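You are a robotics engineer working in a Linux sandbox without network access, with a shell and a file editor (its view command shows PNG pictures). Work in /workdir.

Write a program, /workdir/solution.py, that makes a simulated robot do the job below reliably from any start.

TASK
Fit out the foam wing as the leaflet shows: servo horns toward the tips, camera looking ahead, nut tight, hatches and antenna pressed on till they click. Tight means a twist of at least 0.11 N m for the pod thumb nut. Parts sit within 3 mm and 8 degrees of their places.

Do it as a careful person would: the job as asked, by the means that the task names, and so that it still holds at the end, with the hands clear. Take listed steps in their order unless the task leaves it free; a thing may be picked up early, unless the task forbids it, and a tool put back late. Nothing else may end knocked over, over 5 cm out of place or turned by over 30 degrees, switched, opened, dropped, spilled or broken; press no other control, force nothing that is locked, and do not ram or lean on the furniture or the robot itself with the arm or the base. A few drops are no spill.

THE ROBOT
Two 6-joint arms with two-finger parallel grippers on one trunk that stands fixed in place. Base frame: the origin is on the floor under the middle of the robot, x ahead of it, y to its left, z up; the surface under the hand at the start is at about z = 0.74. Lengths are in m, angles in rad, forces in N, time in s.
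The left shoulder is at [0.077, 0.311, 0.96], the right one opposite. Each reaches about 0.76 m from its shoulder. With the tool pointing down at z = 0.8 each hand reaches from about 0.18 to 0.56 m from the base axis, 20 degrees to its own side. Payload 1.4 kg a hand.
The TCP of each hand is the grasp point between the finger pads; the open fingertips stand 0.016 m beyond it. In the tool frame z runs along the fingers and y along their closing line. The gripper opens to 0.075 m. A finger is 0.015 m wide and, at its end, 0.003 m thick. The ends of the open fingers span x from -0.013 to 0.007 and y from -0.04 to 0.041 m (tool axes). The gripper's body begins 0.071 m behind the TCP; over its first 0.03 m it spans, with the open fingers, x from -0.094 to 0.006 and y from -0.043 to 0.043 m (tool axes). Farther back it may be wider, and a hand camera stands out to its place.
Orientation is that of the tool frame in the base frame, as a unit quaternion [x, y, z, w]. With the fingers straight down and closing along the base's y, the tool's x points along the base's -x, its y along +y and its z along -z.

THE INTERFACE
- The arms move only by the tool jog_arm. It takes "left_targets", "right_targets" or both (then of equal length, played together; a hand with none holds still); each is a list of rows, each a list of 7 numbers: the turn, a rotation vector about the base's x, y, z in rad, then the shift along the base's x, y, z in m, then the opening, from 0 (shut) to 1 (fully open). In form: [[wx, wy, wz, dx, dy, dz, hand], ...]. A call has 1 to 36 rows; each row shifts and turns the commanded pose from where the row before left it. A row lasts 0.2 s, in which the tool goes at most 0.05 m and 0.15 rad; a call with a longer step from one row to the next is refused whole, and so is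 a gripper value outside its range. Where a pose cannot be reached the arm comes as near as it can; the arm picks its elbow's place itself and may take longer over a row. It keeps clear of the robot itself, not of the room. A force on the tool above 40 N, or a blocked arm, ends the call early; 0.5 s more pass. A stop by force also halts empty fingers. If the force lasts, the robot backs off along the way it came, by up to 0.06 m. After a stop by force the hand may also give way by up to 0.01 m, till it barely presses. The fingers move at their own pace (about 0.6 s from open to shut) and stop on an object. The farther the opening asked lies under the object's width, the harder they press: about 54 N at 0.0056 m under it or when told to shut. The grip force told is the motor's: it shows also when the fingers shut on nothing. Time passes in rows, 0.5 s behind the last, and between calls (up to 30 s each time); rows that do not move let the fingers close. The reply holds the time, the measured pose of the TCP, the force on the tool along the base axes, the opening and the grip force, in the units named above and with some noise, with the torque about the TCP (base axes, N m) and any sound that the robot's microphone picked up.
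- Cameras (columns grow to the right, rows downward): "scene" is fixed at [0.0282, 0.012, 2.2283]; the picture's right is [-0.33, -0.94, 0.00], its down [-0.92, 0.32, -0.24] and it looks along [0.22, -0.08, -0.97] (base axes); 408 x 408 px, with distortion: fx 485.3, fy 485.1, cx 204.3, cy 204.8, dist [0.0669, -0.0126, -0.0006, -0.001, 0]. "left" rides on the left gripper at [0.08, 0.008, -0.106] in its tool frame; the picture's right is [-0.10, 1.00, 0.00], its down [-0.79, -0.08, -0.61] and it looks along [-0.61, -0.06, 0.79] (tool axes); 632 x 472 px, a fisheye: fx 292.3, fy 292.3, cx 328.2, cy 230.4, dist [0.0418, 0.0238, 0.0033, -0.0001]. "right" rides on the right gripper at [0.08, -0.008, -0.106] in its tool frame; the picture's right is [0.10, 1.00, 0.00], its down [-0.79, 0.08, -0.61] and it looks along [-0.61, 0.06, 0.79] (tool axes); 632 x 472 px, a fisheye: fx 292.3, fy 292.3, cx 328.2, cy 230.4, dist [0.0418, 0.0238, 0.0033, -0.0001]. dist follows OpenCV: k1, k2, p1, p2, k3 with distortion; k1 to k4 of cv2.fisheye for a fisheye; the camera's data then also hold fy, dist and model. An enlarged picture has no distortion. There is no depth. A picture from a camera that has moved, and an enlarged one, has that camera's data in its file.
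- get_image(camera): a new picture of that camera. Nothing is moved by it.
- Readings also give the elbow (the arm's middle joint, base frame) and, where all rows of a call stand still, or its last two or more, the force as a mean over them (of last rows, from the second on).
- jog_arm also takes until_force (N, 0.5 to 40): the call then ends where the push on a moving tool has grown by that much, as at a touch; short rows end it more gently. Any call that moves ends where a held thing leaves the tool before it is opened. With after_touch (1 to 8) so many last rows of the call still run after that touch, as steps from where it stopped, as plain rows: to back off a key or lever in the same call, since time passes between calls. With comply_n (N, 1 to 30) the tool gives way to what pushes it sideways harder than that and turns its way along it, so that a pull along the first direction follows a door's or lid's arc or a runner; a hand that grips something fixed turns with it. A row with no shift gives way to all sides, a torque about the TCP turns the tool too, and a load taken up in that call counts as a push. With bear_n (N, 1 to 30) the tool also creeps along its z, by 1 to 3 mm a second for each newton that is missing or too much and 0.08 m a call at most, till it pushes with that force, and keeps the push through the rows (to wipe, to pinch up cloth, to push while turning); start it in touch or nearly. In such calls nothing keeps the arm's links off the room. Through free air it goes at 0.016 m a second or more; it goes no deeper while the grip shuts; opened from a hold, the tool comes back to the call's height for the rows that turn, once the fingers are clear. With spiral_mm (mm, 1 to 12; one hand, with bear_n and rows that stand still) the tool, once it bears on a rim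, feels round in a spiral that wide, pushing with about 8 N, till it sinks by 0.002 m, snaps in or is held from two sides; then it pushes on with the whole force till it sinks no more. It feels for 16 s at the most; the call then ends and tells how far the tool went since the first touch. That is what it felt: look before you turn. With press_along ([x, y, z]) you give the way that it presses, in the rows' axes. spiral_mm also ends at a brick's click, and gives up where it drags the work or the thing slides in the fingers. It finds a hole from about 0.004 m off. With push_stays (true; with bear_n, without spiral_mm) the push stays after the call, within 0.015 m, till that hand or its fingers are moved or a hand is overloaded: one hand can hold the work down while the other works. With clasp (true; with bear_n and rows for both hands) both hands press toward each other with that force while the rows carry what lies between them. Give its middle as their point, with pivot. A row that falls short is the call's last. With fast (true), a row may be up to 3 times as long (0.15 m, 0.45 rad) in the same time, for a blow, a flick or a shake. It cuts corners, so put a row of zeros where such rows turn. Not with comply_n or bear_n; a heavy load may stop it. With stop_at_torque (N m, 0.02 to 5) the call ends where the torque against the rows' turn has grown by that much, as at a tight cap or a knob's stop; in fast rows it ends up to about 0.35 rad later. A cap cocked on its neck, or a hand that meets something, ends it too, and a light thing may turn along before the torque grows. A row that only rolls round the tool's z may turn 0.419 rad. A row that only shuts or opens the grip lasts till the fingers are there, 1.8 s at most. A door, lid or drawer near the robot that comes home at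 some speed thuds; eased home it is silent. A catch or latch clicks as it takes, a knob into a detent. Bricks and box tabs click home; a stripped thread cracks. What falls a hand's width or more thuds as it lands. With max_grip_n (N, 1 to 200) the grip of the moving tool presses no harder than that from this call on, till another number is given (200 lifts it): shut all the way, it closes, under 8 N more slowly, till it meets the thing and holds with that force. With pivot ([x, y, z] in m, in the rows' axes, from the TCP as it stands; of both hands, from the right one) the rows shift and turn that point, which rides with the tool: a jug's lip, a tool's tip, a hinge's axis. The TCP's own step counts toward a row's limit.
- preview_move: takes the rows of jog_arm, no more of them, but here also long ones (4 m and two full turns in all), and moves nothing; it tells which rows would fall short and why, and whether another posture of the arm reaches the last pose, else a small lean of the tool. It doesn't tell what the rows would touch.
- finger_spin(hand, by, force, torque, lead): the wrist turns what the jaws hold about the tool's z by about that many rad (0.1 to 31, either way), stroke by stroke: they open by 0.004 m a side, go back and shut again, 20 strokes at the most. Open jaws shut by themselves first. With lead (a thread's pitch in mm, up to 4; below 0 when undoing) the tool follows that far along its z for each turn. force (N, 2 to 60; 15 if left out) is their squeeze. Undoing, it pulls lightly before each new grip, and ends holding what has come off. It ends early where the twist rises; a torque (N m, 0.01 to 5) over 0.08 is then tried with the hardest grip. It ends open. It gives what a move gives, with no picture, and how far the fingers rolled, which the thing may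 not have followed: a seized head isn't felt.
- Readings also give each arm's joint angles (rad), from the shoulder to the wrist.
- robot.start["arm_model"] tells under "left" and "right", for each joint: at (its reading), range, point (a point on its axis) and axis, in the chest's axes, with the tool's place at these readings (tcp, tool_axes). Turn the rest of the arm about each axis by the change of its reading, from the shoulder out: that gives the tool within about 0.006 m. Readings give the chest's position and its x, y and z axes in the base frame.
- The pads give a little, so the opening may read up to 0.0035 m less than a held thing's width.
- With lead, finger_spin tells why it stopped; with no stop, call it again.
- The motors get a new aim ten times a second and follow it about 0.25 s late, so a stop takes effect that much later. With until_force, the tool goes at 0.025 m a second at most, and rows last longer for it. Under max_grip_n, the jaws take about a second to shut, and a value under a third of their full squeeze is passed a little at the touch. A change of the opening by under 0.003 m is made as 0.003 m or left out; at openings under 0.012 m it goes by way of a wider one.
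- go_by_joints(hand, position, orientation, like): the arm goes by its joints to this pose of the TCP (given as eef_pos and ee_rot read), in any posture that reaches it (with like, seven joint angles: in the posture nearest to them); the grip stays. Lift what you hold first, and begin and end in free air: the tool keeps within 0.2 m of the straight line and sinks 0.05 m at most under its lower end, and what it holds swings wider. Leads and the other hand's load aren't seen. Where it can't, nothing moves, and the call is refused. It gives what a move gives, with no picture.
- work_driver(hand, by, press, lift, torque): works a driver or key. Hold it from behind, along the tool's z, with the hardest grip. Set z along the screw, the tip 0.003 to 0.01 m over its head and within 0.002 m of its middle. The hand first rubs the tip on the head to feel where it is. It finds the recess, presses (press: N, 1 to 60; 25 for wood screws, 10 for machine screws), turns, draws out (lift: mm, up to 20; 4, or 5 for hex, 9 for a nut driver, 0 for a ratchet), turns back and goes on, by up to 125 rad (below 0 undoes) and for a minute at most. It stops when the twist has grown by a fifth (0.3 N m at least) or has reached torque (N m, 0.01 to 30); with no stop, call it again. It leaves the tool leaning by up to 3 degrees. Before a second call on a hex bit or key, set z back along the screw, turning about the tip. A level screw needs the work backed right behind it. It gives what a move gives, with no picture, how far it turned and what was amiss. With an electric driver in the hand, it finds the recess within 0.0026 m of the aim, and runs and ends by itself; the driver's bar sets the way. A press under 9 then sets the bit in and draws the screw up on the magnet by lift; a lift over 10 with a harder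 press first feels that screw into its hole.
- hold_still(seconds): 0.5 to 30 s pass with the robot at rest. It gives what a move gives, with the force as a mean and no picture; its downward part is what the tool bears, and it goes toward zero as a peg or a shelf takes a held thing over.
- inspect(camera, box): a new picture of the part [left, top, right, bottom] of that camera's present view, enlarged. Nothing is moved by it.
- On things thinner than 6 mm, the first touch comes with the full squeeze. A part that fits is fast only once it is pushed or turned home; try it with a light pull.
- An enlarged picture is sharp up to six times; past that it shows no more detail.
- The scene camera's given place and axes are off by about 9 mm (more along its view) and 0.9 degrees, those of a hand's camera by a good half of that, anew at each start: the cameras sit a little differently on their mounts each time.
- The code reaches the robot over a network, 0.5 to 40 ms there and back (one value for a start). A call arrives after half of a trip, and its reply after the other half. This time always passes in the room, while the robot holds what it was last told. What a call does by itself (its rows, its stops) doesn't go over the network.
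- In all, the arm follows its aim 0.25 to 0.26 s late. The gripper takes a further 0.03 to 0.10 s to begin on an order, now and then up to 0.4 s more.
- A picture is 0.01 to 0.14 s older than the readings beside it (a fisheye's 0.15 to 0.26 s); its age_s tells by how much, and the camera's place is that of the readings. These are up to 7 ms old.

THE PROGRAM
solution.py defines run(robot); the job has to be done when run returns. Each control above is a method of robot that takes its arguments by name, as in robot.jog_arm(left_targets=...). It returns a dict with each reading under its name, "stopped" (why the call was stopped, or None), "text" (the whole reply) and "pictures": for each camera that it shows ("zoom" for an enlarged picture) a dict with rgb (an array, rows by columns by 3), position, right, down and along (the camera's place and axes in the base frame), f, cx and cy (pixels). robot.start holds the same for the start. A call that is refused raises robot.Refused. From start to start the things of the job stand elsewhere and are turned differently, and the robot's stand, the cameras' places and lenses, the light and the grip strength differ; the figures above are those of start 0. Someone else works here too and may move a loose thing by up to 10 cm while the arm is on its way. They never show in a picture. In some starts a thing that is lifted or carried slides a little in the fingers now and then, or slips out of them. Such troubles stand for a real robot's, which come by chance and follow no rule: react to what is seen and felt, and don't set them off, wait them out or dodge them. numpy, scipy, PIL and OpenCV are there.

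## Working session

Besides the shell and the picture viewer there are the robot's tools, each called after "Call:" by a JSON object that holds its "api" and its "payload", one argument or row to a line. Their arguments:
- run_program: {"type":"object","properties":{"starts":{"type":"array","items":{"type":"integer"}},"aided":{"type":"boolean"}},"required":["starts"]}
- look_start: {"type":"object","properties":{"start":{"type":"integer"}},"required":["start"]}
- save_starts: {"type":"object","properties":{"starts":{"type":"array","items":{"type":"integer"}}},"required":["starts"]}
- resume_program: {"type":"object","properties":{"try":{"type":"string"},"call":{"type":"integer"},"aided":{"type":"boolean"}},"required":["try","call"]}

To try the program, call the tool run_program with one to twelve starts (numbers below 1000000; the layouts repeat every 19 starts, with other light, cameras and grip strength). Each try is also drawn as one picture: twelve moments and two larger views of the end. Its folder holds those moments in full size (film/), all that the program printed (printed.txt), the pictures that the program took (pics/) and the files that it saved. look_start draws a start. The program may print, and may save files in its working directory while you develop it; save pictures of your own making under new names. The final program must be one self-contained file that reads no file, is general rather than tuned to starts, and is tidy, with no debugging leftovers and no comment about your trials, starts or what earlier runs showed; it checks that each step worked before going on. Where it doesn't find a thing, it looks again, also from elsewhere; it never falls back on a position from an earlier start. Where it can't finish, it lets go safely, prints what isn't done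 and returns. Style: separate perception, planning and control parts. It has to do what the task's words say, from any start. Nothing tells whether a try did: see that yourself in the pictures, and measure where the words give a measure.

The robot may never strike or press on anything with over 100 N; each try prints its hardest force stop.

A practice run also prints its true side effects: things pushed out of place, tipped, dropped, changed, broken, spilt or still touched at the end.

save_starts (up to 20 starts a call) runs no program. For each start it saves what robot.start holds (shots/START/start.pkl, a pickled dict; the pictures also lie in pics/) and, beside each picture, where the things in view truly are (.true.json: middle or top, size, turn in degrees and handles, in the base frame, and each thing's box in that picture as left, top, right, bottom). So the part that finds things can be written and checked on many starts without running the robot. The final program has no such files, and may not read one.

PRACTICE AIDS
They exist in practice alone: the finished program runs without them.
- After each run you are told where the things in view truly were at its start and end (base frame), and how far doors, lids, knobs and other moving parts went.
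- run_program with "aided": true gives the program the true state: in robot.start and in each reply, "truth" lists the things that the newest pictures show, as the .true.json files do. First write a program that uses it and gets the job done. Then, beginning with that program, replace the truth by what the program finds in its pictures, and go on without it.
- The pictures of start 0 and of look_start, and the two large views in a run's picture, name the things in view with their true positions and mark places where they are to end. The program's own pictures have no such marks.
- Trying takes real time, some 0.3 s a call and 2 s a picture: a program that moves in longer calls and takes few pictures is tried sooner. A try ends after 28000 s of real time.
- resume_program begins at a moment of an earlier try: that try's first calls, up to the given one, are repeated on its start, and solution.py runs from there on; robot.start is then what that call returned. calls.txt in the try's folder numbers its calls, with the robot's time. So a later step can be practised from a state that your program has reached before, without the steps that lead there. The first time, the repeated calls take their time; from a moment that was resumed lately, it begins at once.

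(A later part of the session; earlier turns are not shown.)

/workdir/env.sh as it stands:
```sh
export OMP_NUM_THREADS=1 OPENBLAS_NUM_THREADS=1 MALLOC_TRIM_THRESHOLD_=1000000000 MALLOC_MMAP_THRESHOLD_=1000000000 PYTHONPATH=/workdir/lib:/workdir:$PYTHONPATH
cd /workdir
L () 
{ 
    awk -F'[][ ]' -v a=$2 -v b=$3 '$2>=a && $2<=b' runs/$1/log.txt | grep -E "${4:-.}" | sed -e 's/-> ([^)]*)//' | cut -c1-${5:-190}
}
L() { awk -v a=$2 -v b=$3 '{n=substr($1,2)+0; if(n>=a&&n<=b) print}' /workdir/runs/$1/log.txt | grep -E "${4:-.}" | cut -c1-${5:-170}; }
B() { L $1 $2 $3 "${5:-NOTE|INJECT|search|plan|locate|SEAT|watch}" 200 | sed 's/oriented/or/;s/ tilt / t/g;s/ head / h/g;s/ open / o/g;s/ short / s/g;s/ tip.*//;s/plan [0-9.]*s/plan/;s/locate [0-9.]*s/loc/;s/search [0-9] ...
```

```bash
cd /workdir; cat src/k_job.py | head -400
```

```text
# ======================================================================================
# Control: the job
# ======================================================================================


SNAP_FORCES = (27, 31, 34)      # N
TIGHT = 0.15                    # N m
PITCH = 0.7                     # of the nut's thread
NEARLY_DOWN, SEATED = 1.0, 2.2  # the nut's height under which it is turned slowly, and under which a stop is its seat
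UPRIGHT = 10 * DEG
LIGHT_TOUCH = 2.5               # N


def focus_on(kind, frame, border=12):
    return apply(frame, kind.shape.middle), kind.shape.extent + border


class Job:
    def __init__(self, rig):
        self.rig, self.arms, self.scene, self.planner = rig, rig.arms, rig.scene, rig.planner
        self.done = []      # the seats on which the work is over

    # ---- finding things

    def survey(self):
        """Calibrates both hands and finds the wing, the leaflet, the trays and the parts."""
        self.arms["right"].park()
        for arm in self.arms.values():
            arm.other.park()
            self.calibrate(arm)
            self.survey_tray(arm)

    def calibrate(self, arm):
        scene, calibration, hand = self.scene, self.rig.calibration, arm.hand
        for y, swing in ((60, 10), (20, 10), (160, -10), (160, 35)):
            arm.travel(shift(290, SIDE[hand] * y, 960) @ turn(Z, -SIDE[hand] * swing * DEG) @ DOWNWARD)
            shots = arm.shoot((apply(arm.tool, (-10, 0, 0)), 55))
            calibration.mounts[hand], support = fit_mount([Picture(shot) for shot in shots], scene.nominal_mounts[hand], round(arm.width))
            view = scene.observe(hand, shots, arm.width, [])
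            if support > 0.5 and (scene.wing_seen or scene.find_anew(view, "wing")):
                scene.balance[hand] = foam_balance(view, scene.wing)
                if scene.leaflet is None:
                    scene.leaflet, _ = search_leaflet(view, scene.wing)
                return
        raise Trouble(f"the {hand} camera does not find the wing")

    def survey_tray(self, arm):
        scene, name, used = self.scene, TRAYS[arm.hand].name, []
        centre = apply(scene.wing, (0, SIDE[arm.hand] * 340, 0))
        for _ in range(3):
            view = arm.look_at(centre, 310, [(centre + 75 * way * X, 110) for way in (-1, 1)], used)
            if view is None:
                raise Trouble(f"there is no place to look at the {name} from")
            used.append(unit(centre - view.camera[:3, 3]))
            if name in self.rig.calibration.known or scene.find_anew(view, name, SIDE[arm.hand]):
                centre = self.rig.calibration.place(name)[:3, 3]
                parts = [part for part in scene.parts if part.kind.tray == arm.hand]
                scene.search(view, parts, centre)
                if all(part.score > LIKELY for part in parts):
                    return
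        if name not in self.rig.calibration.known:
            raise Trouble(f"the {name} is not to be found")
        scene.presume(scene.parts)

    def look_around(self, point, distance, radius, used, ways=DOWN):
        """A new view of a point, by the hand that has it best in reach."""
        arm = min(self.arms.values(), key=lambda arm: np.linalg.norm(point - self.rig.calibration.kinematics[arm.hand].base))
        arm.other.park()
        view = arm.look_at(point, distance, [(point, radius)], used, ways)
        if view is None:
            raise Trouble("there is no place to look from")
        used.append(unit(point - view.camera[:3, 3]))
        return view

    def find(self, part, seat):
        """Looks for the part for a seat: near where it was last, then over its tray, then over the whole table."""
        if part.missed > 1:
            raise Trouble(f"the {part.name} is gone")
        scene, tray = self.scene, self.rig.calibration.place(TRAYS[part.kind.tray].name)[:3, 3]
        places = [(np.r_[part.lost_at[:2], TABLE], 230)] * 2 if part.lost_at is not None else []
        places += [(tray, 290)] * 2 + [(apply(scene.wing, (x, y, 0)), 300) for x in (-40, 130) for y in (130, -130, 380, -380)]
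        used = []
        for number, (point, distance) in enumerate(places):
            used = used if number and np.allclose(point, places[number - 1][0]) else []
            view = self.look_around(point, distance, 0.45 * distance, used)
            if point is tray:
                scene.find_anew(view, TRAYS[part.kind.tray].name, SIDE[part.kind.tray])
            scene.search(view, [part], point)
            if part.lost_at is not None and scene.fell_into(view, part, seat) or part.lies and self.confirm(part, used):
                return
        if part.name != "spar" or part.lost_at is None or math.dist(part.lost_at[:2], (scene.wing @ seat.frame)[:2, 3]) > 40:
            part.missed += 1
            raise Trouble(f"the {part.name} is not to be found")
        part.bearer, part.frame, part.seat, part.score = "wing", seat.frame, seat, LIKELY     # only its slot can hide it

    def confirm(self, part, used):
        """Tells whether a part that has been spotted is really there, if need be by a closer look."""
        point, radius = focus_on(part.kind, self.scene.where(part))
        if part.score < SURE and not self.scene.locate(self.look_around(point, 180, radius, list(used)), part):
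            self.scene.lose(part, part.lost_at)
        return part.lies

    def find_lettering(self, part):
        """Looks at a part from other sides until it is known which way up it lies."""
        used = [-Z]
        for _ in range(4):
            if not part.oriented:
                point, radius = focus_on(part.kind, self.scene.where(part))
                self.scene.locate(self.look_around(point, 170, radius, used), part)
        part.obscure, part.oriented = not part.oriented and part.lost_at is not None, True

    def find_wing(self):
        used = []
        for _ in range(3):
            view = self.look_around(self.scene.wing[:3, 3], 340, 150, used)
            if self.scene.wing_seen or self.scene.find_anew(view, "wing"):
                return
        raise Trouble("the wing is not to be found")

    # ---- taking a part

    def candidates(self, seat):
        return [part for part in self.scene.parts if part.name == seat.kind and part.seat not in self.done]

    def choose(self, seat):
        """The part for a seat and its next carry."""
        parts = self.candidates(seat)
        plans = []
        for part in sorted((part for part in parts if part.lies), key=lambda part: part.seat is None):
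            if all(carry.cost > 2 for carry, _ in plans):
                plans.append((self.planner.plan(part, seat), part))
        carry, part = min(plans, key=lambda pair: pair[0].cost)
        return part, carry

    def nudge(self, part):
        """Draws a part that cannot be taken where it lies to a better place, under the shut fingertips."""
        scene, before = self.scene, self.scene.where(part)
        plan = None if part.seat else self.planner.nudge(part)
        if plan is None:
            scene.lose(part, before[:3, 3])
            raise Trouble(f"there is no way to take the {part.name}")
        arm, (tool, way) = self.arms[plan[0]], plan[1:]
        arm.other.park()
        arm.opening = 0
        arm.travel(shift(0, 0, 35) @ tool)
        if scene.locate(arm.look(focus_on(part.kind, before, 20)), part) and gap(scene.where(part), before)[0] < 12:
            self.touch_down(arm, scene.where(part) @ inv(before) @ tool)
            arm.move(shift(0, 0, -9) @ arm.tool, stride=5)
            arm.move(shift(*way - 8 * Z) @ arm.tool, stride=8)
            arm.rise(50)
        arm.set_opening(FULL_OPENING)
        scene.lose(part, before[:3, 3] + way)

    def approach(self, part, hold):
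        """Looks at a part from close by.  Gives the hold as it is to be, or None if it needs a new plan."""
        arm, scene = self.arms[hold.hand], self.scene
        view = self.look_from_over(arm, part, hold)
        if not scene.finds(view, part):
            point, radius = focus_on(part.kind, hold.frame)
            if scene.finds(self.look_around(point, 190, radius, [unit(point - view.camera[:3, 3])]), part):
                view = self.look_from_over(arm, part, hold)
            else:
                scene.lose(part, hold.frame[:3, 3])
                scene.search(view, [part], part.lost_at)
                if not part.lies:
                    return None
                scene.read_lettering(view, part)
        if part.name == "fin":
            scene.right(part)
        scene.review(view, part)
        if not (part.oriented or part.obscure):
            self.find_lettering(part)
            return None
        return self.planner.still_fits(part, hold)

    def look_from_over(self, arm, part, hold):
        arm.other.park()
        arm.opening = hold.opening + (8 * (hold.frame[2, 2] > 0.9) if part.name == "fin" else 16 * (part.seat is SEATS[0]))
        arm.travel(shift(*35 * way_out(hold.tool)) @ hold.tool @ shift(0, 0, -20))
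        return arm.look(focus_on(part.kind, hold.frame, 20))

    def reach_around(self, arm, tool, name, way=None):
        """Brings the open fingers around a thing, from above unless they are to come another way."""
        for height, stride in ((16, 20), (6, 6), (0, 4)):
            if np.linalg.norm(arm.force) < BLOCKED:
                arm.move(shift(*height * (way_out(tool) if way is None else way)) @ tool, stride=stride)
        arm.settle(tool, 1.2)
        if gap(arm.tool, tool)[0] > (4 if arm.force[2] > LIGHT_TOUCH else 6):
            raise Trouble(f"the fingers did not get around the {name}")

    def grasp(self, part, hold, way=None):
        arm = self.arms[hold.hand]
        self.reach_around(arm, hold.tool, part.name, way)
        arm.set_opening(0)
        if not -4 < arm.width - hold.width < 2:
            part.score = 0.0
            raise Trouble(f"the fingers did not close on the {part.name}")
        planned = inv(hold.symmetry @ hold.grasp)
        part.frame = part.gripped = slipped(planned, slip_between(planned, inv(arm.tool) @ hold.frame))
        part.bearer, part.seat, part.score, arm.grip_width = hold.hand, None, 0.75, hold.width
        part.clicked, part.in_doubt, part.blank = False, False, []

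    def take(self, part, hold):
        arm, seat = self.arms[hold.hand], part.seat
        self.grasp(part, hold)
        part.taken_from = None if seat or part.name == "fin" or part.obscure else hold.frame
        if seat:
            self.draw_out(arm, part, seat, hold)
        arm.rise(45)

    def hand_over(self, part, seat):
        """Has the other hand take a held part over in the air; gives the seat that it can then be put in."""
        giver, taker = self.arms[part.bearer], self.arms[part.bearer].other
        self.look_at_load(giver, part)
        carry = self.planner.take_over(part.kind, part.frame, giver.grip_width, self.planner.ends_for(part, taker.hand, seat))
        if not carry.take:
            raise Trouble(f"the {part.name} cannot be handed over")
        with self.trying(carry.take):
            giver.travel(carry.take.frame @ inv(part.frame))
            self.look_at_load(giver, part)
            hold = replace(carry.take, frame=giver.tool @ part.frame)
            taker.opening = hold.opening
            taker.travel(hold.tool @ STAND_OFF)
            try:
                hold.frame = self.scene.watch_load(taker.look(focus_on(part.kind, hold.frame, 20)), part, giver.tool, 3)
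                if hold.frame is None:
                    raise Trouble(f"the {part.name} does not show in the other hand")
                self.grasp(part, hold, -hold.tool[:3, 2])
            finally:
                free = taker if part.bearer == giver.hand else giver
                free.set_opening(free.width + 10)
                free.move(free.tool @ STAND_OFF, stride=10)
                free.park()
        return carry.seat

    def draw_out(self, arm, part, seat, hold):
        """Lifts a part out of its seat, or leaves it there if the wing comes along."""
        tool, calibration = arm.tool, self.rig.calibration
        before, height = (calibration.state.copy(), calibration.covariance.copy()), (inv(self.scene.wing) @ tool)[2, 3]
        arm.rise(seat.rim + 14)
        self.look_at_load(arm, part)
        if not self.scene.wing_seen or (inv(self.scene.wing) @ arm.tool)[2, 3] - height < 0.4 * (arm.tool - tool)[2, 3]:
            calibration.state, calibration.covariance = before
            calibration.loosen("wing", 6, 3)
            arm.move(shift(0, 0, 2) @ tool, stride=5)
            self.let_go(arm, part, hold)
            part.bearer, part.frame, part.seat = "wing", seat.frame @ nearest_symmetry(part.kind, seat.frame, part.frame), seat
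            raise Trouble(f"the {part.name} sticks in the wing")

    # ---- leaving a part

    def look_at_load(self, arm, part):
        return arm.look(focus_on(part.kind, arm.tool @ part.frame))

    def let_go(self, arm, part, hold):
        self.scene.lay(part, hold.frame @ hold.symmetry)
        arm.set_opening(self.planner.widest(part, hold))
        if arm.width > arm.opening + 1.5:       # the fingertips have caught on something wider
            arm.set_opening(arm.width + 6)
        arm.rise(45, way_out(arm.tool))

    def set_down(self, part, frame=None):
        """Sets a held part down on the table, in the given pose if it can be."""
        arm = self.arms[part.bearer]
        arm.other.park()
        hold = None if frame is None else self.planner.leaving(part, arm.grip_width, frame, self.planner.obstacles())[1]
        for _ in range(3):
            hold = hold or self.planner.put_aside(part, arm.grip_width)
            if hold is None:
                raise Trouble(f"there is no way to set the {part.name} down")
            arm.travel(shift(0, 0, 30) @ hold.tool)
            self.look_at_load(arm, part)
            if part.in_doubt:
                self.watch_from_side(arm, part)
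            if hold := self.planner.leaving(part, arm.grip_width, hold.frame, self.planner.obstacles())[1]:
                arm.move(shift(0, 0, 10) @ hold.tool, stride=10)
                arm.move(shift(0, 0, 2) @ hold.tool, stride=4)
                arm.move(shift(0, 0, max(-1.5, (arm.tool - hold.tool)[2, 3] - 4.5)) @ hold.tool, stride=2)
                self.let_go(arm, part, hold)
                return
        raise Trouble(f"the {part.name} keeps slipping")

    def hold_for(self, part, seat):
        arm = self.arms[part.bearer]
        _, hold = self.planner.leaving(part, arm.grip_width, self.scene.wing @ seat.frame, self.planner.obstacles(), seat)
        if hold is None:
            raise Trouble(f"the {part.name} cannot be put in as it is held")
        return hold

    def misfit(self, arm, part, seat):
        return misfit(part.kind, seat, inv(self.scene.wing) @ arm.tool @ part.frame)

    def steer(self, arm, part, seat, aim, lean=(0, 0, 0), rows=2):
        """Moves a held part toward a point (x, y, z) off its seat, leaning by a rotation vector."""
        at = self.misfit(arm, part, seat)
        righting = (lean - at[3:]) * (np.abs(lean - at[3:]) * part.kind.shape.extent > 0.25) * (1, 1, part.kind.turns < 8)
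        foot = apply(self.scene.wing @ shift(*at[:3]) @ seat.frame, (0, 0, 0))
        goal = leaned(foot, self.scene.wing, np.r_[aim - at[:3], righting]) @ arm.tool
        arm.move(goal, stride=max(gap(goal, arm.tool)[0] / (rows - 0.1), 0.1))
        return self.misfit(arm, part, seat)

    def sink(self, arm, part, seat, aim, lean=(0, 0, 0), stride=4):
        """Lowers a held part in short steps, until it is at a point or rests lightly on something."""
        at, lag, free = self.misfit(arm, part, seat), 0, min(arm.force[2], 1)
        while at[2] > aim[2] + 0.5 and lag < 7 and arm.force[2] - free < LIGHT_TOUCH:
            height = max(aim[2] - 1, at[2] - stride)
            at = self.steer(arm, part, seat, np.r_[aim[:2], height], lean)
            lag += at[2] - height
        return at

    def line_up(self, arm, part, seat, aims, lean):
        """Brings a held part to the mouth of its seat."""
        for number, aim in enumerate(aims):
            self.steer(arm, part, seat, aim, lean, 3 if number else 4)
            if number == 0 or number == 1 and seat.fit not in ("pocket", "slot"):
                self.look_at_load(arm, part)

    def feel_for(self, arm, part, seat, aim, lean, across):
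        """Lowers a held part to a point in its seat.  Where it lands on the rim, it is drawn to and
        fro there; tells whether it has sunk in."""
        at = self.sink(arm, part, seat, aim, lean, 3)
        side = -1 if at[:2] @ across > 0 else 1
        for offset in side * np.array([2, 3, 0, -2.5, -4, 0, 4]):
            if at[2] < aim[2] + 2.2:
                break
            bearing = np.clip(1.5 - arm.force[2], -1, 1.5)
            at = self.steer(arm, part, seat, np.r_[aim[:2] + offset * across, at[2] - bearing], lean, 4)
        return at[2] < aim[2] + 2.2

    def push_to_walls(self, arm, part, seat, way, height, lean):
        """Pushes a part that has dipped into its seat against the walls that the signs in `way` name."""
        at = self.misfit(arm, part, seat)
        for _ in range(3):
            aside = np.where(way, way * np.maximum(at[:2] * way, 2), at[:2])
            at = self.steer(arm, part, seat, np.r_[aside, height], lean, 4)
            if np.all(at[:2] * way >= 0.6 * np.abs(way)):
                break
        return at[:2] + 0.5 * way

    def lower_in(self, arm, part, seat, aside, short, lean=(0, 0, 0)):
        """Lowers a held part from the mouth of its seat as far as the fingers can follow; tells whether it is caught."""
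        depth, limit = max(short - 3, 0), max(seat.caught - 1.5, short - 0.5)
        at = self.steer(arm, part, seat, np.r_[aside, max(seat.rim - 3, depth - 1)], lean, 4)
        at = self.sink(arm, part, seat, np.r_[at[:2], depth], lean, 6)
        if at[2] > depth + 1 and seat.fit in ("pocket", "slot"):
            at = self.steer(arm, part, seat, np.r_[at[:2] - np.clip(aside, -1, 1), at[2] - 2], lean)
        if seat.fit == "pocket" and limit + 1 > at[2] > max(depth, limit - 3.5):
            self.rig.calibration.loosen("wing", 1.8, 0.5)
            self.look_at_load(arm, part)
            return not self.scene.wing_seen or np.abs(self.misfit(arm, part, seat)[:2]).max() < 2.5
        return at[2] < limit

    def slot_in(self, arm, part, seat, corner, lean, short):
        """Dips a held part into its slot and lowers it along the slot's end; tells whether it is caught.
        The spar, which the fingers cannot follow far, is let go with its end still dipped."""
        along, across = slot_axes(seat)
        height = seat.rim - (1 if part.name == "fin" else 4)
        if not self.feel_for(arm, part, seat, np.r_[-4 * corner * along, height], lean, across):
            return False
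        aside = self.push_to_walls(arm, part, seat, corner * along, height, lean)
        return self.lower_in(arm, part, seat, aside, short, lean * (part.name == "spar"))

    def snap_on(self, arm, part, seat, feeling):
        """Presses a held part home, if need be after feeling for its clips; tells whether it went on."""
        if seat.fit == "clips":
            self.steer(arm, part, seat, np.r_[0, 0, seat.rim - 2], rows=3)
        elif not self.feel_for(arm, part, seat, np.r_[0, 0, seat.rim - 4.5], np.zeros(3), unit((inv(self.scene.wing) @ arm.tool)[:2, 0])):
            return False
        part.clicked = feeling and arm.feel_in(SNAP_FORCES[0]) or arm.press_down(SNAP_FORCES[0])
        self.rig.calibration.loosen("wing", 2, 0.6)
        if part.clicked:
            return True
        self.look_at_load(arm, part)
        at = self.misfit(arm, part, seat)
        return at[2] < seat.caught - 1.5 and np.linalg.norm(at[:2]) < 2

    def screw_on(self, arm, part, seat):
        """Sets the nut on the stud and gives it a first turn; tells whether it has stayed on."""
        self.steer(arm, part, seat, np.r_[0, 0, seat.caught - 1], rows=3)
        arm.move(*arm.rolls(1)[:36], bear_n=3)
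        self.rig.calibration.loosen("wing", 4, 3)
        self.look_at_load(arm, part)
        at = self.misfit(arm, part, seat)
        return np.linalg.norm(at[:2]) < 5 and -2 < at[2] < seat.rim - 0.3

    def hover(self, arm, part, seat):
        """Brings a held part over its seat and measures where it is."""
        hold = self.hold_for(part, seat)
        goal = shift(0, 0, seat.rim + 22 - hold.short) @ hold.tool
        arm.travel(arm.rolls(-1, goal)[:18][-1] if seat.fit == "thread" else goal)
        view = self.look_at_load(arm, part)
        return self.scene.wing_seen or self.scene.find_anew(view, "wing")

    def enter(self, arm, part, seat, hold, corner, feeling):
        """One attempt to bring a held part from over its seat into it; tells whether it is caught."""
        lean, aims = way_in(seat, corner)
        self.line_up(arm, part, seat, aims, lean)
        if seat.fit == "thread":
            return self.screw_on(arm, part, seat)
        if seat.clicks and arm.tool[2, 2] < -math.cos(UPRIGHT):
```

```bash
cd /workdir; cat src/k_job.py | tail -n +401; cat t35.py; grep -n -i -A14 'def make_leaflet' src/c_catalogue.py
```

```text
            return self.snap_on(arm, part, seat, feeling and seat.fit == "clips")
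        if seat.fit == "slot":
            return self.slot_in(arm, part, seat, corner, lean, hold.short)
        aside = self.push_to_walls(arm, part, seat, corner, aims[-1][2] - 0.5, lean) if seat.fit == "pocket" else np.zeros(2)
        return self.lower_in(arm, part, seat, aside, hold.short)

    def insert(self, part, seat):
        """Brings a held part into its seat until it is caught there, and lets it go."""
        arm = self.arms[part.bearer]
        for attempt, corner in enumerate(np.array([(1, 1), (-1, -1), (1, 1), (1, -1), (-1, 1)])):
            seen = self.hover(arm, part, seat)
            if not seen:
                self.find_wing()
                self.hover(arm, part, seat)
            if not seen or part.in_doubt or part.kind.slender or attempt == 2:
                self.watch_from_side(arm, part)
            hold = self.hold_for(part, seat)
            caught = self.enter(arm, part, seat, hold, self.planner.corner_for(hold, seat, corner), attempt > 1)
            self.rig.calibration.loosen("wing", 1.8, 0.5)
            if caught:
                self.let_go(arm, part, hold)
                part.bearer, part.frame, part.seat = "wing", seat.frame @ hold.symmetry, seat
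                return
            self.draw_out(arm, part, seat, hold)
        raise Trouble(f"the {part.name} does not go in")

    def watch_from_side(self, arm, part):
        """Has the other hand's camera measure how a part is held."""
        tool, used = arm.tool, []
        point, radius = focus_on(part.kind, tool @ part.frame)
        across = tool[:3, 1] * np.sign(tool[:3, 1] @ (point - self.rig.calibration.kinematics[arm.other.hand].base))
        for _ in range(2):
            view = arm.other.look_at(point, 280, [(point, radius)], used, [unit(across - 0.6 * Z)])
            if view is None or self.scene.wing_seen and self.scene.watch_load(view, part, arm.tool) is not None:
                break
            used.append(unit(point - view.camera[:3, 3]))
        arm.other.park()

    # ---- making sure of a part in its seat

    def examine(self, part, aslant=False):
        """Measures how a part lies in its seat: from where a hand is, or else aslant, which tells heights better."""
        scene, used = self.scene, []
        point, radius = focus_on(part.kind, scene.where(part))
        arm = min(self.arms.values(), key=lambda arm: np.linalg.norm(arm.tool[:3, 3] - point))
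        if np.linalg.norm(arm.tool[:3, 3] - point) < 130 and not aslant and not part.kind.thin:
            view = arm.look((point, radius))
            if scene.wing_seen and scene.check_seat(view, part):
                return
        if not any(scene.check_seat(view, part) for view in self.views_aslant(part)):
            scene.lose(part, point)
            raise Trouble(f"the {part.name} is not in its place")

    def views_aslant(self, part, aside=0):
        """Slanting views, one after another, of a part in its seat; of a thin part, views across it."""
        scene, used = self.scene, []
        point, radius = focus_on(part.kind, scene.where(part) @ shift(0, aside, 0))
        sides = slot_axes(part.seat)[1:] if part.kind.thin else np.eye(2)
        ways = [unit(scene.wing[:3, :2] @ side - 1.1 * Z) for side in np.vstack([sides, -sides])]
        for _ in range(3):
            view = self.look_around(point, 200, radius, used, ways)
            if scene.wing_seen or scene.find_anew(view, "wing"):
                yield view

    def reach_for(self, part, point):
        """Brings the shut fingertips of a hand to a point on or beside a part in its seat; gives that arm."""
        hand, tool = self.planner.touch(apply(self.scene.where(part), point))
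        if hand is None:
            raise Trouble(f"there is no way to touch the {part.name}")
        arm = self.arms[hand]
        arm.other.park()
        arm.opening = 0
        arm.travel(shift(0, 0, 25) @ tool)
        before = self.scene.wing
        arm.look(focus_on(part.kind, self.scene.where(part)))
        self.touch_down(arm, self.scene.wing @ inv(before) @ tool)
        return arm

    def press(self, part, force):
        """Presses on a part in its seat, where it stands out the most."""
        arm = self.reach_for(part, part.kind.knobs[standing_out(part, part.kind.knobs).argmax()])
        part.clicked |= arm.press_down(force)
        self.rig.calibration.loosen("wing", 1.5, 0.4)
        arm.rise(45)
        arm.set_opening(45)

    def touch_down(self, arm, tool):
        for height in (8, 3, -1):
            arm.move(shift(0, 0, height) @ tool, stride=5)

    def raised_ends(self, part):
        """The sides (1 for the left, -1 for the right) on which the spar stands out of its slot."""
        part.frame, ends = part.seat.frame, {}
        for aside, sides in ((0, {1, -1}), (75, {1}), (-75, {-1})):
            views = self.views_aslant(part, aside)
            while not sides <= ends.keys() and (view := next(views, None)):
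                ends = self.scene.raised_ends(view, part.seat) | ends
        return [side for side, raised in ends.items() if raised]

    def sink_spar(self, part, seat):
        """Checks the spar, and pushes an end that rests on the foam along, for it to drop; tells whether it is home."""
        ends = self.raised_ends(part)
        if len(ends) == 1:
            arm = self.reach_for(part, (0, ends[0] * (part.kind.shape.high[1] + 32), 16))
            arm.move(shift(*-32 * ends[0] * self.scene.wing[:3, 1]) @ arm.tool, stride=4)
            self.rig.calibration.loosen("wing", 3, 1)
            arm.rise(45)
        elif ends and part.score:       # it is first felt for on the deck beside the slot, and then searched for
            part.frame, part.askew, part.score = shift(0, 0, seat.rim) @ seat.frame, True, 0.0
        elif ends:
            self.scene.lose(part, self.scene.where(part)[:3, 3])
        return not ends

    def secure(self, part, seat):
        """Checks a part that has been let go, and presses it if need be; tells whether it is home."""
        for attempt in range(3):
            self.examine(part)
            if not (sits_well(part) or part.clicked or part.kind.thin):
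                self.examine(part, aslant=True)
            if part.clicked or sits_well(part) and not seat.clicks:
                return True
            if attempt == 2 or np.linalg.norm(misfit(part.kind, seat, part.frame)[:2]) > 2.5:
                break
            self.press(part, SNAP_FORCES[attempt + 1] if seat.clicks else 5)
        part.askew = not sits_well(part)
        return not part.askew

    # ---- the nut

    def steady_wing(self, arm, stroke):
        """Brings a hand's fingers around a fin's socket, clear of the other hand's stroke."""
        kinematics = self.rig.calibration.kinematics[arm.other.hand]
        middle = stroke[len(stroke) // 4:len(stroke) - len(stroke) // 4:4]
        tool = self.planner.steadying(arm.hand, sum((arm_obstacles(kinematics, other, NUT_OPENING) for other in middle), []))
        if tool is None:
            raise Trouble("there is no way to hold the wing")
        arm.opening, before = SOCKET_OPENING, self.scene.wing
        arm.travel(shift(0, 0, 35) @ tool)
        arm.look()
        self.reach_around(arm, self.scene.wing @ inv(before) @ tool, "wing")

    def nut_height(self, arm, part):
        self.rig.calibration.loosen("wing", 2, 1)
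        view = arm.look(focus_on(part.kind, self.scene.where(part), 16))
        if not (self.scene.wing_seen and self.scene.check_seat(view, part)):
            raise Trouble("the nut does not show on the stud")
        return misfit(part.kind, part.seat, part.frame)[2]

    def tighten(self, part, seat):
        """Runs the nut down the stud until it is tight, while the other hand holds the wing.  The nut's
        height is measured between bouts of strokes, with the foam let go."""
        self.examine(part)
        height = misfit(part.kind, seat, part.frame)[2]
        hand = max(HANDS, key=lambda hand: min(len(self.planner.stroke(hand, height)), 32) - (hand == "left"))
        arm = self.arms[hand]
        arm.other.park()
        arm.opening = NUT_OPENING
        stroke = self.planner.stroke(hand, height)
        arm.travel(shift(0, 0, 20) @ stroke[len(stroke) // 2])
        self.steady_wing(arm.other, stroke)
        arm.move(*shift(0, 0, 10) @ self.planner.stroke(hand, height, arm.other.as_obstacles())[:len(stroke) // 2][::-1])
        heights, stops = [self.nut_height(arm, part)], 0
        while len(heights) < 10 and not (stops == 2 and heights[-1] < SEATED):
            arm.other.set_opening(0)
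            if arm.other.width < 6:
                raise Trouble("the fingers did not close on the wing")
            stalled = len(heights) > 1 and heights[-2] - heights[-1] < 0.2 and heights[-1] > SEATED
            near = heights[-1] < NEARLY_DOWN or stops and heights[-1] < SEATED
            stops = self.run_down(arm, part, heights[-1], near, stalled)
            arm.other.set_opening(SOCKET_OPENING)
            heights.append(self.nut_height(arm, part))
        arm.rise(45)
        arm.other.rise(45)
        return stops == 2 and heights[-1] < SEATED

    def run_down(self, arm, part, height, near, stalled):
        """A bout of strokes on the nut, slow ones if it is nearly down; tells how many in a row were
        stopped by its twist."""
        stops = 0
        for number in range(7):
            stroke = self.planner.stroke(arm.hand, height, arm.other.as_obstacles())
            arm.move(stroke[0], stride=4)
            arm.set_opening(0)
            if abs(arm.width - part.kind.shape.high[0] * 2) > 3.5:
                raise Trouble("the fingers did not close on the nut")
            stroke = arm.rolls(1)[:8 if stops else len(stroke)]
            if near:
                stopped = arm.move(*stroke, swing=0.05, stop_at_torque=TIGHT)
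            else:
                stopped = arm.move(*stroke, stop_at_torque=2 * TIGHT, **{"bear_n": 3} if stalled else {"swing": 0.25, "fast": True})
            stops = stops + 1 if "torque" in (stopped or "") else 0
            height -= PITCH * len(stroke) * ROLL_STEP / (2 * np.pi)
            arm.set_opening(NUT_OPENING)
            arm.move(*shift(0, 0, 8) @ arm.rolls(-1), swing=0.35, stride=8, fast=True)
            if stops == 2 or stalled and number or not near and (stops or height < NEARLY_DOWN):
                break
        return stops

    # ---- bringing things within reach

    def slide(self, name, goal):
        """Slides the wing or a tray to a pose, if a hand can."""
        if goal is None or not (hold := self.planner.sliding(name, goal)):
            return
        arm, calibration = self.arms[hold.hand], self.rig.calibration
        arm.other.park()
        arm.opening = FULL_OPENING if name == "wing" else hold.opening + 4
        arm.travel(shift(0, 0, 45) @ hold.tool)
        self.look_over(arm, name)
        self.reach_around(arm, calibration.place(name) @ hold.grasp, name)
        opening = arm.opening
        arm.set_opening(0)
        held = inv(arm.tool) @ calibration.place(name)
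        arm.move(goal @ inv(held), stride=10, swing=0.04)
        calibration.put(name, arm.tool @ held)
        arm.set_opening(opening)
        arm.rise(45)
        self.look_over(arm, name)

    def look_over(self, arm, name):
        view = arm.look()
        if name == "wing" and not (self.scene.wing_seen or self.scene.find_anew(view, "wing")):
            self.find_wing()
            raise Trouble("the wing is not where it was thought to be")

    def arrange(self):
        for tray in TRAYS.values():
            self.slide(tray.name, self.planner.tray_goal(tray.name))

    # ---- the order of work

    @contextlib.contextmanager
    def trying(self, hold):
        """Has the planner shun a hold if it leads to trouble."""
        try:
            yield
        except Slip:
            raise
        except Trouble:
            self.planner.shunned.append(hold)
            raise

    def carry(self, seat):
        """Takes the part for a seat one carry further."""
        part, carry = self.choose(seat)
        part.askew = False
        if not carry.take:
            return self.nudge(part)
        with self.trying(carry.take):
            if not (hold := self.approach(part, carry.take)):
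                return None
            self.take(part, hold)
        if part.obscure:
            part.obscure, part.oriented, part.lost_at = False, False, None
            return self.set_down(part)
        if not carry.leave:
            with self.trying(carry.take):
                return self.insert(part, self.hand_over(part, seat))
        with self.trying(carry.leave):
            return self.insert(part, carry.seat) if carry.seat else self.set_down(part, carry.leave.frame)

    def advance(self, seat):
        """Takes the work on a seat one step further; tells whether the seat is finished."""
        for part in self.candidates(seat):
            if not part.lies and not (part.missed and any(other.lies for other in self.candidates(seat))):
                self.find(part, seat)
        part = self.scene.occupant(seat)
        if part is None or part.askew:
            self.slide("wing", self.planner.wing_goal())
            self.carry(seat)
            part = self.scene.occupant(seat)
        if part is None or part.askew:
            return False
        return bool({"nut": self.tighten, "spar": self.sink_spar}.get(part.name, self.secure)(part, seat))

    def recover(self):
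        """Frees both hands and lifts them clear."""
        for arm in self.arms.values():
            if not self.scene.load(arm.hand) and arm.opening < arm.width - 1.5:
                arm.set_opening(arm.width + 8)
        for arm in self.arms.values():
            if self.planner.hemmed_in(arm.hand, arm.tool, arm.width):
                arm.rise(50)
        for hand in HANDS:
            if (part := self.scene.load(hand)) and (socket := self.planner.socket_for(part, self.arms[hand].grip_width)):
                with self.trying(self.hold_for(part, socket)):
                    self.insert(part, socket)
            elif part:
                self.set_down(part)

    def abandon_loads(self):
        """Lowers whatever is still held until it touches, and lets it go."""
        for arm in self.arms.values():
            if part := self.scene.load(arm.hand):
                self.scene.lose(part, arm.tool[:3, 3])
                arm.move(shift(0, 0, TABLE - arm.tool[2, 3]) @ arm.tool, stride=8, until_force=6)
                arm.set_opening(arm.width + 10)
                arm.rise(60)

    def withdraw(self):
        for arm in sorted(self.arms.values(), key=lambda arm: arm.route(self.planner.parking(arm.hand)) is None):
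            arm.park()

    def persist(self, step, tries):
        """Takes a step again and again until it is through; it gives False while there is more to do."""
        for _ in range(tries):
            try:
                self.recover()
                if step() is not False:
                    return True
            except (Trouble, ArithmeticError, ValueError, LookupError, TypeError) as trouble:
                self.note(trouble)
        return False

    def fit(self, seat):
        """Works on a seat; tells whether it is finished."""
        finished = self.persist(lambda: self.advance(seat), 24)
        self.done.append(seat)
        self.planner.shunned.clear()
        return finished

    def note(self, text):
        print(text)


def run(robot):
    job, undone = Job(Rig(robot)), list(SEATS)
    if job.persist(job.survey, 3):
        job.persist(job.arrange, 1)
        for seat in SEATS:
            if job.fit(seat):
                undone.remove(seat)
            elif job.scene.occupant(seat) is None:
                break
    if not job.persist(job.withdraw, 3):
        with contextlib.suppress(Trouble):
            job.abandon_loads()
            job.withdraw()
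    print("Not done: " + ", ".join(seat.name for seat in undone) if undone else "The wing is fitted out.")
from rp import *
import glob,json
for k in range(200,212):
    job=pickle.load(open(sorted(glob.glob(f'runs/035_start{k}/cp/*'))[0],'rb')); Lf=job.scene.leaflet
    T=[t for f in glob.glob(f'shots/{k%19}/pics/*.true.json') for t in (lambda d:d if isinstance(d,list) else d.get('things',d))(json.load(open(f))) if 'leaflet' in t['name']]
    print(k,k%19,apply(Lf,(75,0,0)).round(),round(heading(Lf)/DEG),[(t['centre'],t['yaw']+90) for t in T[:1]], job.scene.wing[:2,3].round())
205:def make_leaflet():
206-    """The origin lies in the middle of the card's foot, with x toward its back."""
207-    return Shape([Solid([[(0, y, 0), (150, y, 0), (150, y, 275), (125, y, 275)] for y in (-225, 225)], "white")], spacing=50)
208-
209-
210-@dataclass
211-class Grip:
212-    """Two opposite faces to hold a part by, given by the box between them."""
213-    axis: int               # the fingers close along this axis of the part
214-    low: tuple
215-    high: tuple
216-    cost: float = 0.0       # of faces that are second choice
217-
218-
219-class Kind:
```

```bash
cd /workdir; source env.sh; cat lib/rp.py; ls runs/035_start204/obs | head -12; L 035_start204 0 24 | head -50; sed -n 1,206p src/d_fit.py | grep -n 'def \|class '
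```

```text
"""offline replay of an observation"""
from cal import *
import core
def load_obs(run,call):
    a,b=run.split('_'); scene,hand,shots,opening,others=pickle.load(open(f'/workdir/runs/{a}_start{b}/obs/{call:04d}.pkl','rb'))
    for s in shots: s['rgb']=np.ascontiguousarray(cv2.imdecode(s['rgb'],1)[...,::-1])
    for p in scene.parts:
        if p.seat: p.seat=next(s for s in SEATS if s.name==p.seat.name)
    return scene,hand,shots,opening,others
def replay(run,call):
    scene,*rest=load_obs(run,call); return scene,scene.observe(*rest)
def part(scene,name): return next(p for p in scene.parts if p.name==name)
def f6(s): return '('+' '.join(f'{x:.1f}' for x in s[:3])+' | '+' '.join(f'{x/DEG:.1f}' for x in s[3:])+')'
0004.pkl
0008.pkl
0012.pkl
0016.pkl
0020.pkl
0023.pkl
0033.pkl
0036.pkl
0044.pkl
0047.pkl
0058.pkl
0061.pkl
[1 3s] R 10r (-40.1 -371.7 -38.9) -> (265.2 -509.3 963.1) F (0.2 -0.2 1.1) w74.9    
[2 4s] L 2r (-12.3 -81.4 -1.1) -> (290.8 60.4 959.8) F (-1.3 0.9 -0.6) w74.9    
[4 4s] look L NO WING (0.0 0.0 0.0 | 0.0 0.0 0.0)
[5 9s] L 4r (17.4 133.4 -22.0) -> (294.8 193.4 938.2) F (-0.2 0.0 0.0) w74.9    
[8 9s] look L wing (3.2 -2.2 1.6 | -0.4 0.0 0.3)
[8 9s] search 16s servo:0.63 servo:0.61 batte:0.47 autop:0.73 recei:0.49 motor:0.71 trans:0.65 satel:0.00 pod:0.73 camer:0.66 fin:0.72 fin:0.71
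[9 20s] L 7r (-61.1 145.4 -50.1) -> (231.2 331.5 883.1) F (-0.2 -0.3 1.6) w74.9    
[12 20s] look L wing (-1.9 1.5 -0.4 | -0.2 0.2 -0.3)
[12 20s] search 1s servo:0.63 servo:0.61 batte:0.76 autop:0.73 recei:0.49 motor:0.71 trans:0.65 satel:0.58 pod:0.73 camer:0.66 fin:0.72 fin:0.71
[13 27s] L 15r (19.9 179.8 75.8) -> (261.7 506.4 959.2) F (0.4 -0.7 -0.5) w74.9    
[14 30s] R 12r (24.7 448.7 -2.7) -> (286.2 -56.0 957.1) F (-1.6 -0.9 -0.3) w74.9    
[16 30s] look R wing (-15.9 -7.5 -1.3 | -0.8 -1.3 -2.5)
[17 34s] R 10r (-1.9 -392.2 -36.1) -> (287.0 -448.5 919.7) F (1.0 -0.5 0.2) w74.9    
[20 34s] look R wing (5.6 -2.5 2.8 | 0.6 -0.3 -0.3)
[20 34s] search 2s spar:0.87 nut:0.73 tail :0.75 nose :0.77 anten:0.67*
[21 39s] R 2r (-26.5 -55.5 39.8) -> (264.2 -501.3 959.7) F (-0.9 1.0 -1.0) w74.9    
[22 41s] L 7r (92.2 -207.7 -152.5) -> (348.3 313.6 806.6) F (-0.7 0.3 0.2) w15.7    
[23 41s] look L wing (1.6 -4.1 5.5 | -0.2 -0.1 0.2)
[24 42s] L 2r (-3.1 5.2 -34.8) -> (341.5 315.4 777.5) F (0.6 -0.2 0.2) w15.7    
12:def colour_features(rgb):
20:def colour_lean(features, colour):
39:def ramp(values, zero, one):
43:def colour_match(features, colour):
64:class Picture:
67:    def __init__(self, data, balance=(1, 1, 1)):
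75:    def project(self, points):
83:    def rays(self, pixels):
93:    def holds(self, points, border=3):
98:    def pixel_size(self, points):
103:    def sample(self, points, blur=0.7):
113:class Edges:
124:def find_edges(pictures, shape, frame, reach, blockers=(), choices=3):
174:class Fit:
182:def fit_shape(pictures, shape, guess, covariance, reaches, blockers=(), prior=None):
```

```bash
cd /workdir; source env.sh; python3 t35.py; ls runs/035_start204/pics | head -20
```

```text
200 10 [ 585. -126.  740.] -1 [] [ 315. -123.]
201 11 [565. -97. 740.] -5 [] [272.  38.]
202 12 [764. -50. 740.] 8 [] [422. -76.]
203 13 [639.  56. 740.] 9 [] [331. -76.]
204 14 [ 591. -489.  740.] 29 [] [ 289. -122.]
205 15 [715. -38. 740.] 5 [] [442.  10.]
206 16 [663.   9. 740.] -12 [] [ 351. -103.]
207 17 [ 610. -170.  740.] 0 [] [ 359. -168.]
208 18 [630. 157. 740.] -2 [] [333.  35.]
209 0 [724.  -6. 740.] -8 [] [ 389. -112.]
210 1 [ 655. -161.  740.] -4 [] [371. -64.]
211 2 [724. -84. 740.] -11 [] [ 433. -174.]
000_left.json
000_left.png
000_right.json
000_right.png
000_scene.json
000_scene.png
003_left.json
003_left.png
004_zoom.json
004_zoom.png
007_left.json
007_left.png
008_zoom.json
008_zoom.png
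009_zoom.json
009_zoom.png
012_left.json
012_left.png
013_zoom.json
013_zoom.png
```

```bash
cd /workdir; source env.sh; python3 mont.py v/a.png 4 400 runs/035_start204/pics/000_scene.png runs/035_start204/pics/003_left.png runs/035_start204/pics/007_left.png $(ls runs/035_start204/pics/*right.png | sed -n 2p) runs/035_start203/pics/000_scene.png runs/035_start203/pics/003_left.png runs/035_start203/pics/007_left.png $(ls runs/035_start203/pics/*right.png | sed -n 2p) runs/035_start211/pics/000_scene.png runs/035_start211/pics/003_left.png runs/035_start211/pics/007_left.png $(ls runs/035_start211/pics/*right.png | sed -n 2p); sed -n 113,206p src/d_fit.py
```

```text
class Edges:
    """Edge points of a shape, each with the image edges that it may be."""
    index: np.ndarray       # which of the shape's edge points
    points: np.ndarray      # in the shape's frame
    planes: np.ndarray      # per candidate, the normal of the plane through the camera and the image edge
    merit: np.ndarray       # per candidate, from 0 to 1
    sigma: np.ndarray
    weight: np.ndarray
    crease: np.ndarray


def find_edges(pictures, shape, frame, reach, blockers=(), choices=3):
    """Searches across the shape's visible edges, each in the sharpest picture that shows it.
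    `frame` is the shape's pose in the camera's frame; blockers are (shape, pose, margin)."""
    eye = inv(frame)[:3, 3]
    local, along, normal, shows, crease = shape.contour(eye)
    points = apply(frame, local)
    sizes = np.array([np.where(picture.holds(points), picture.pixel_size(points), np.inf) for picture in pictures])
    index = np.flatnonzero(shows & np.isfinite(sizes.min(0)))
    probe = local[index] + 0.15 * normal[index] * (shape.owner[shape.edge[index]] >= 0)[:, None]
    hidden = shape.hides(eye, probe)
    hidden &= np.arange(len(shape.solids)) != shape.owner[shape.edge[index]][:, None]
    index = index[~hidden.any(1)]
    for other, other_frame, margin in blockers:
        back = inv(other_frame)
        index = index[~other.hides(back[:3, 3], apply(back, points[index]), margin, 0.5 + 2 * margin).any(1)]
    found = []
    for number, picture in enumerate(pictures):
        mine = index[sizes.argmin(0)[index] == number]
        if not len(mine):
            continue
        pixel = sizes[number, mine]
        stride = np.maximum(pixel * 0.8, reach / 12)
        half = int(np.clip(np.ceil(reach / stride.min()), 3, 12)) + 3
        tangent, across = along[mine] @ frame[:3, :3].T, normal[mine] @ frame[:3, :3].T
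        line = points[mine, None] + (np.arange(-half, half + 1) * stride[:, None])[..., None] * across[:, None]
        width = (0.33 * shape.length[mine])[:, None, None] * tangent[:, None]
        blur = max(0.7, 0.6 * float(np.median(stride / pixel)))
        profile = sum(picture.sample(line + side * width, blur) for side in (-1, 0, 1)) / 3
        slope = np.linalg.norm(profile[:, 2:] - profile[:, :-2], axis=-1)[:, 1:-1]
        features, lean = colour_features(profile), np.zeros(profile.shape[:2])
        colours = shape.colour[shape.edge[mine]]
        for colour in set(colours):
            lean[colours == colour] = colour_lean([f[colours == colour] for f in features], colour)
        fall = lean[:, 1:-5] - lean[:, 5:-1]
        before, strength, after = slope[:, :-2], slope[:, 1:-1], slope[:, 2:]
        merit = strength / (strength + 25) * ((strength >= before) & (strength > after) & (strength > 5))
        merit *= np.where(crease[mine, None], 0.6, np.clip(fall, 0.02, 1))
        best = np.argsort(-merit, 1)[:, :choices]
        peak = 0.5 * (before - after) / np.minimum(before - 2 * strength + after, -1e-6)
        offset = (best + np.clip(np.take_along_axis(peak, best, 1), -0.5, 0.5) - (half - 3)) * stride[:, None]
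        planes = unit(np.cross(tangent[:, None], points[mine, None] + offset[..., None] * across[:, None]))
        planes *= np.sign(dot(planes, across[:, None]))[..., None]
        edge = shape.edge[mine]
        slack = shape.slack[edge] + crease[mine] * (0.1 + 0.4 * shape.radius[edge])
        found.append((mine, local[mine], planes, np.take_along_axis(merit, best, 1),
                      np.hypot(slack, 0.5 * stride), np.minimum(shape.length[mine] / 3, 1), crease[mine]))
    return Edges(*(np.concatenate(column) for column in zip(*found))) if found else None


@dataclass
class Fit:
    frame: np.ndarray
    information: np.ndarray     # inverse covariance of a small step in the shape's own axes, from the edges alone
    support: float = 0.0        # share of the visible outline that lies on a fitting image edge
    seen: float = 0.0           # length of the visible outline
    edges: Edges = None


def fit_shape(pictures, shape, guess, covariance, reaches, blockers=(), prior=None):
    """Moves the shape from `guess` onto the image edges.  `covariance` tells how far it may lie from
    the prior pose (the guess, if none is given), in the shape's own axes."""
    frame, prior, stiffness = guess, guess if prior is None else prior, np.linalg.inv(covariance)
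    fit = Fit(guess, np.zeros((6, 6)))
    for reach in reaches:
        edges = find_edges(pictures, shape, frame, reach, blockers)
        if edges is None:
            return Fit(frame, np.zeros((6, 6)))
        for scale in reach * np.array([0.6, 0.45, 0.3, 0.2, 0.15, 0.1]):
            planes = edges.planes @ frame[:3, :3]
            miss = dot(edges.planes, apply(frame, edges.points)[:, None])
            width = np.hypot(scale, 1.5 * edges.sigma)[:, None]
            likely = edges.merit * np.exp(-0.5 * (miss / width) ** 2)
            likely /= likely.sum(1, keepdims=True) + 0.12
            weight = (likely * (edges.weight / (edges.sigma ** 2 + 0.1 * scale ** 2))[:, None]).ravel()
            rows = np.concatenate([planes, np.cross(edges.points[:, None], planes)], -1).reshape(-1, 6)
            information = 0.3 * (rows.T * weight) @ rows
            pull = 0.3 * (rows.T * weight) @ miss.ravel() + stiffness @ as_step(inv(prior) @ frame)
            frame = frame @ from_step(-np.linalg.solve(information + stiffness, pull))
        length = shape.length[edges.index] * ~edges.crease
        fit = Fit(frame, information, likely.sum(1) @ length / max(length.sum(), 1e-6), length.sum(), edges)
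    return fit
```

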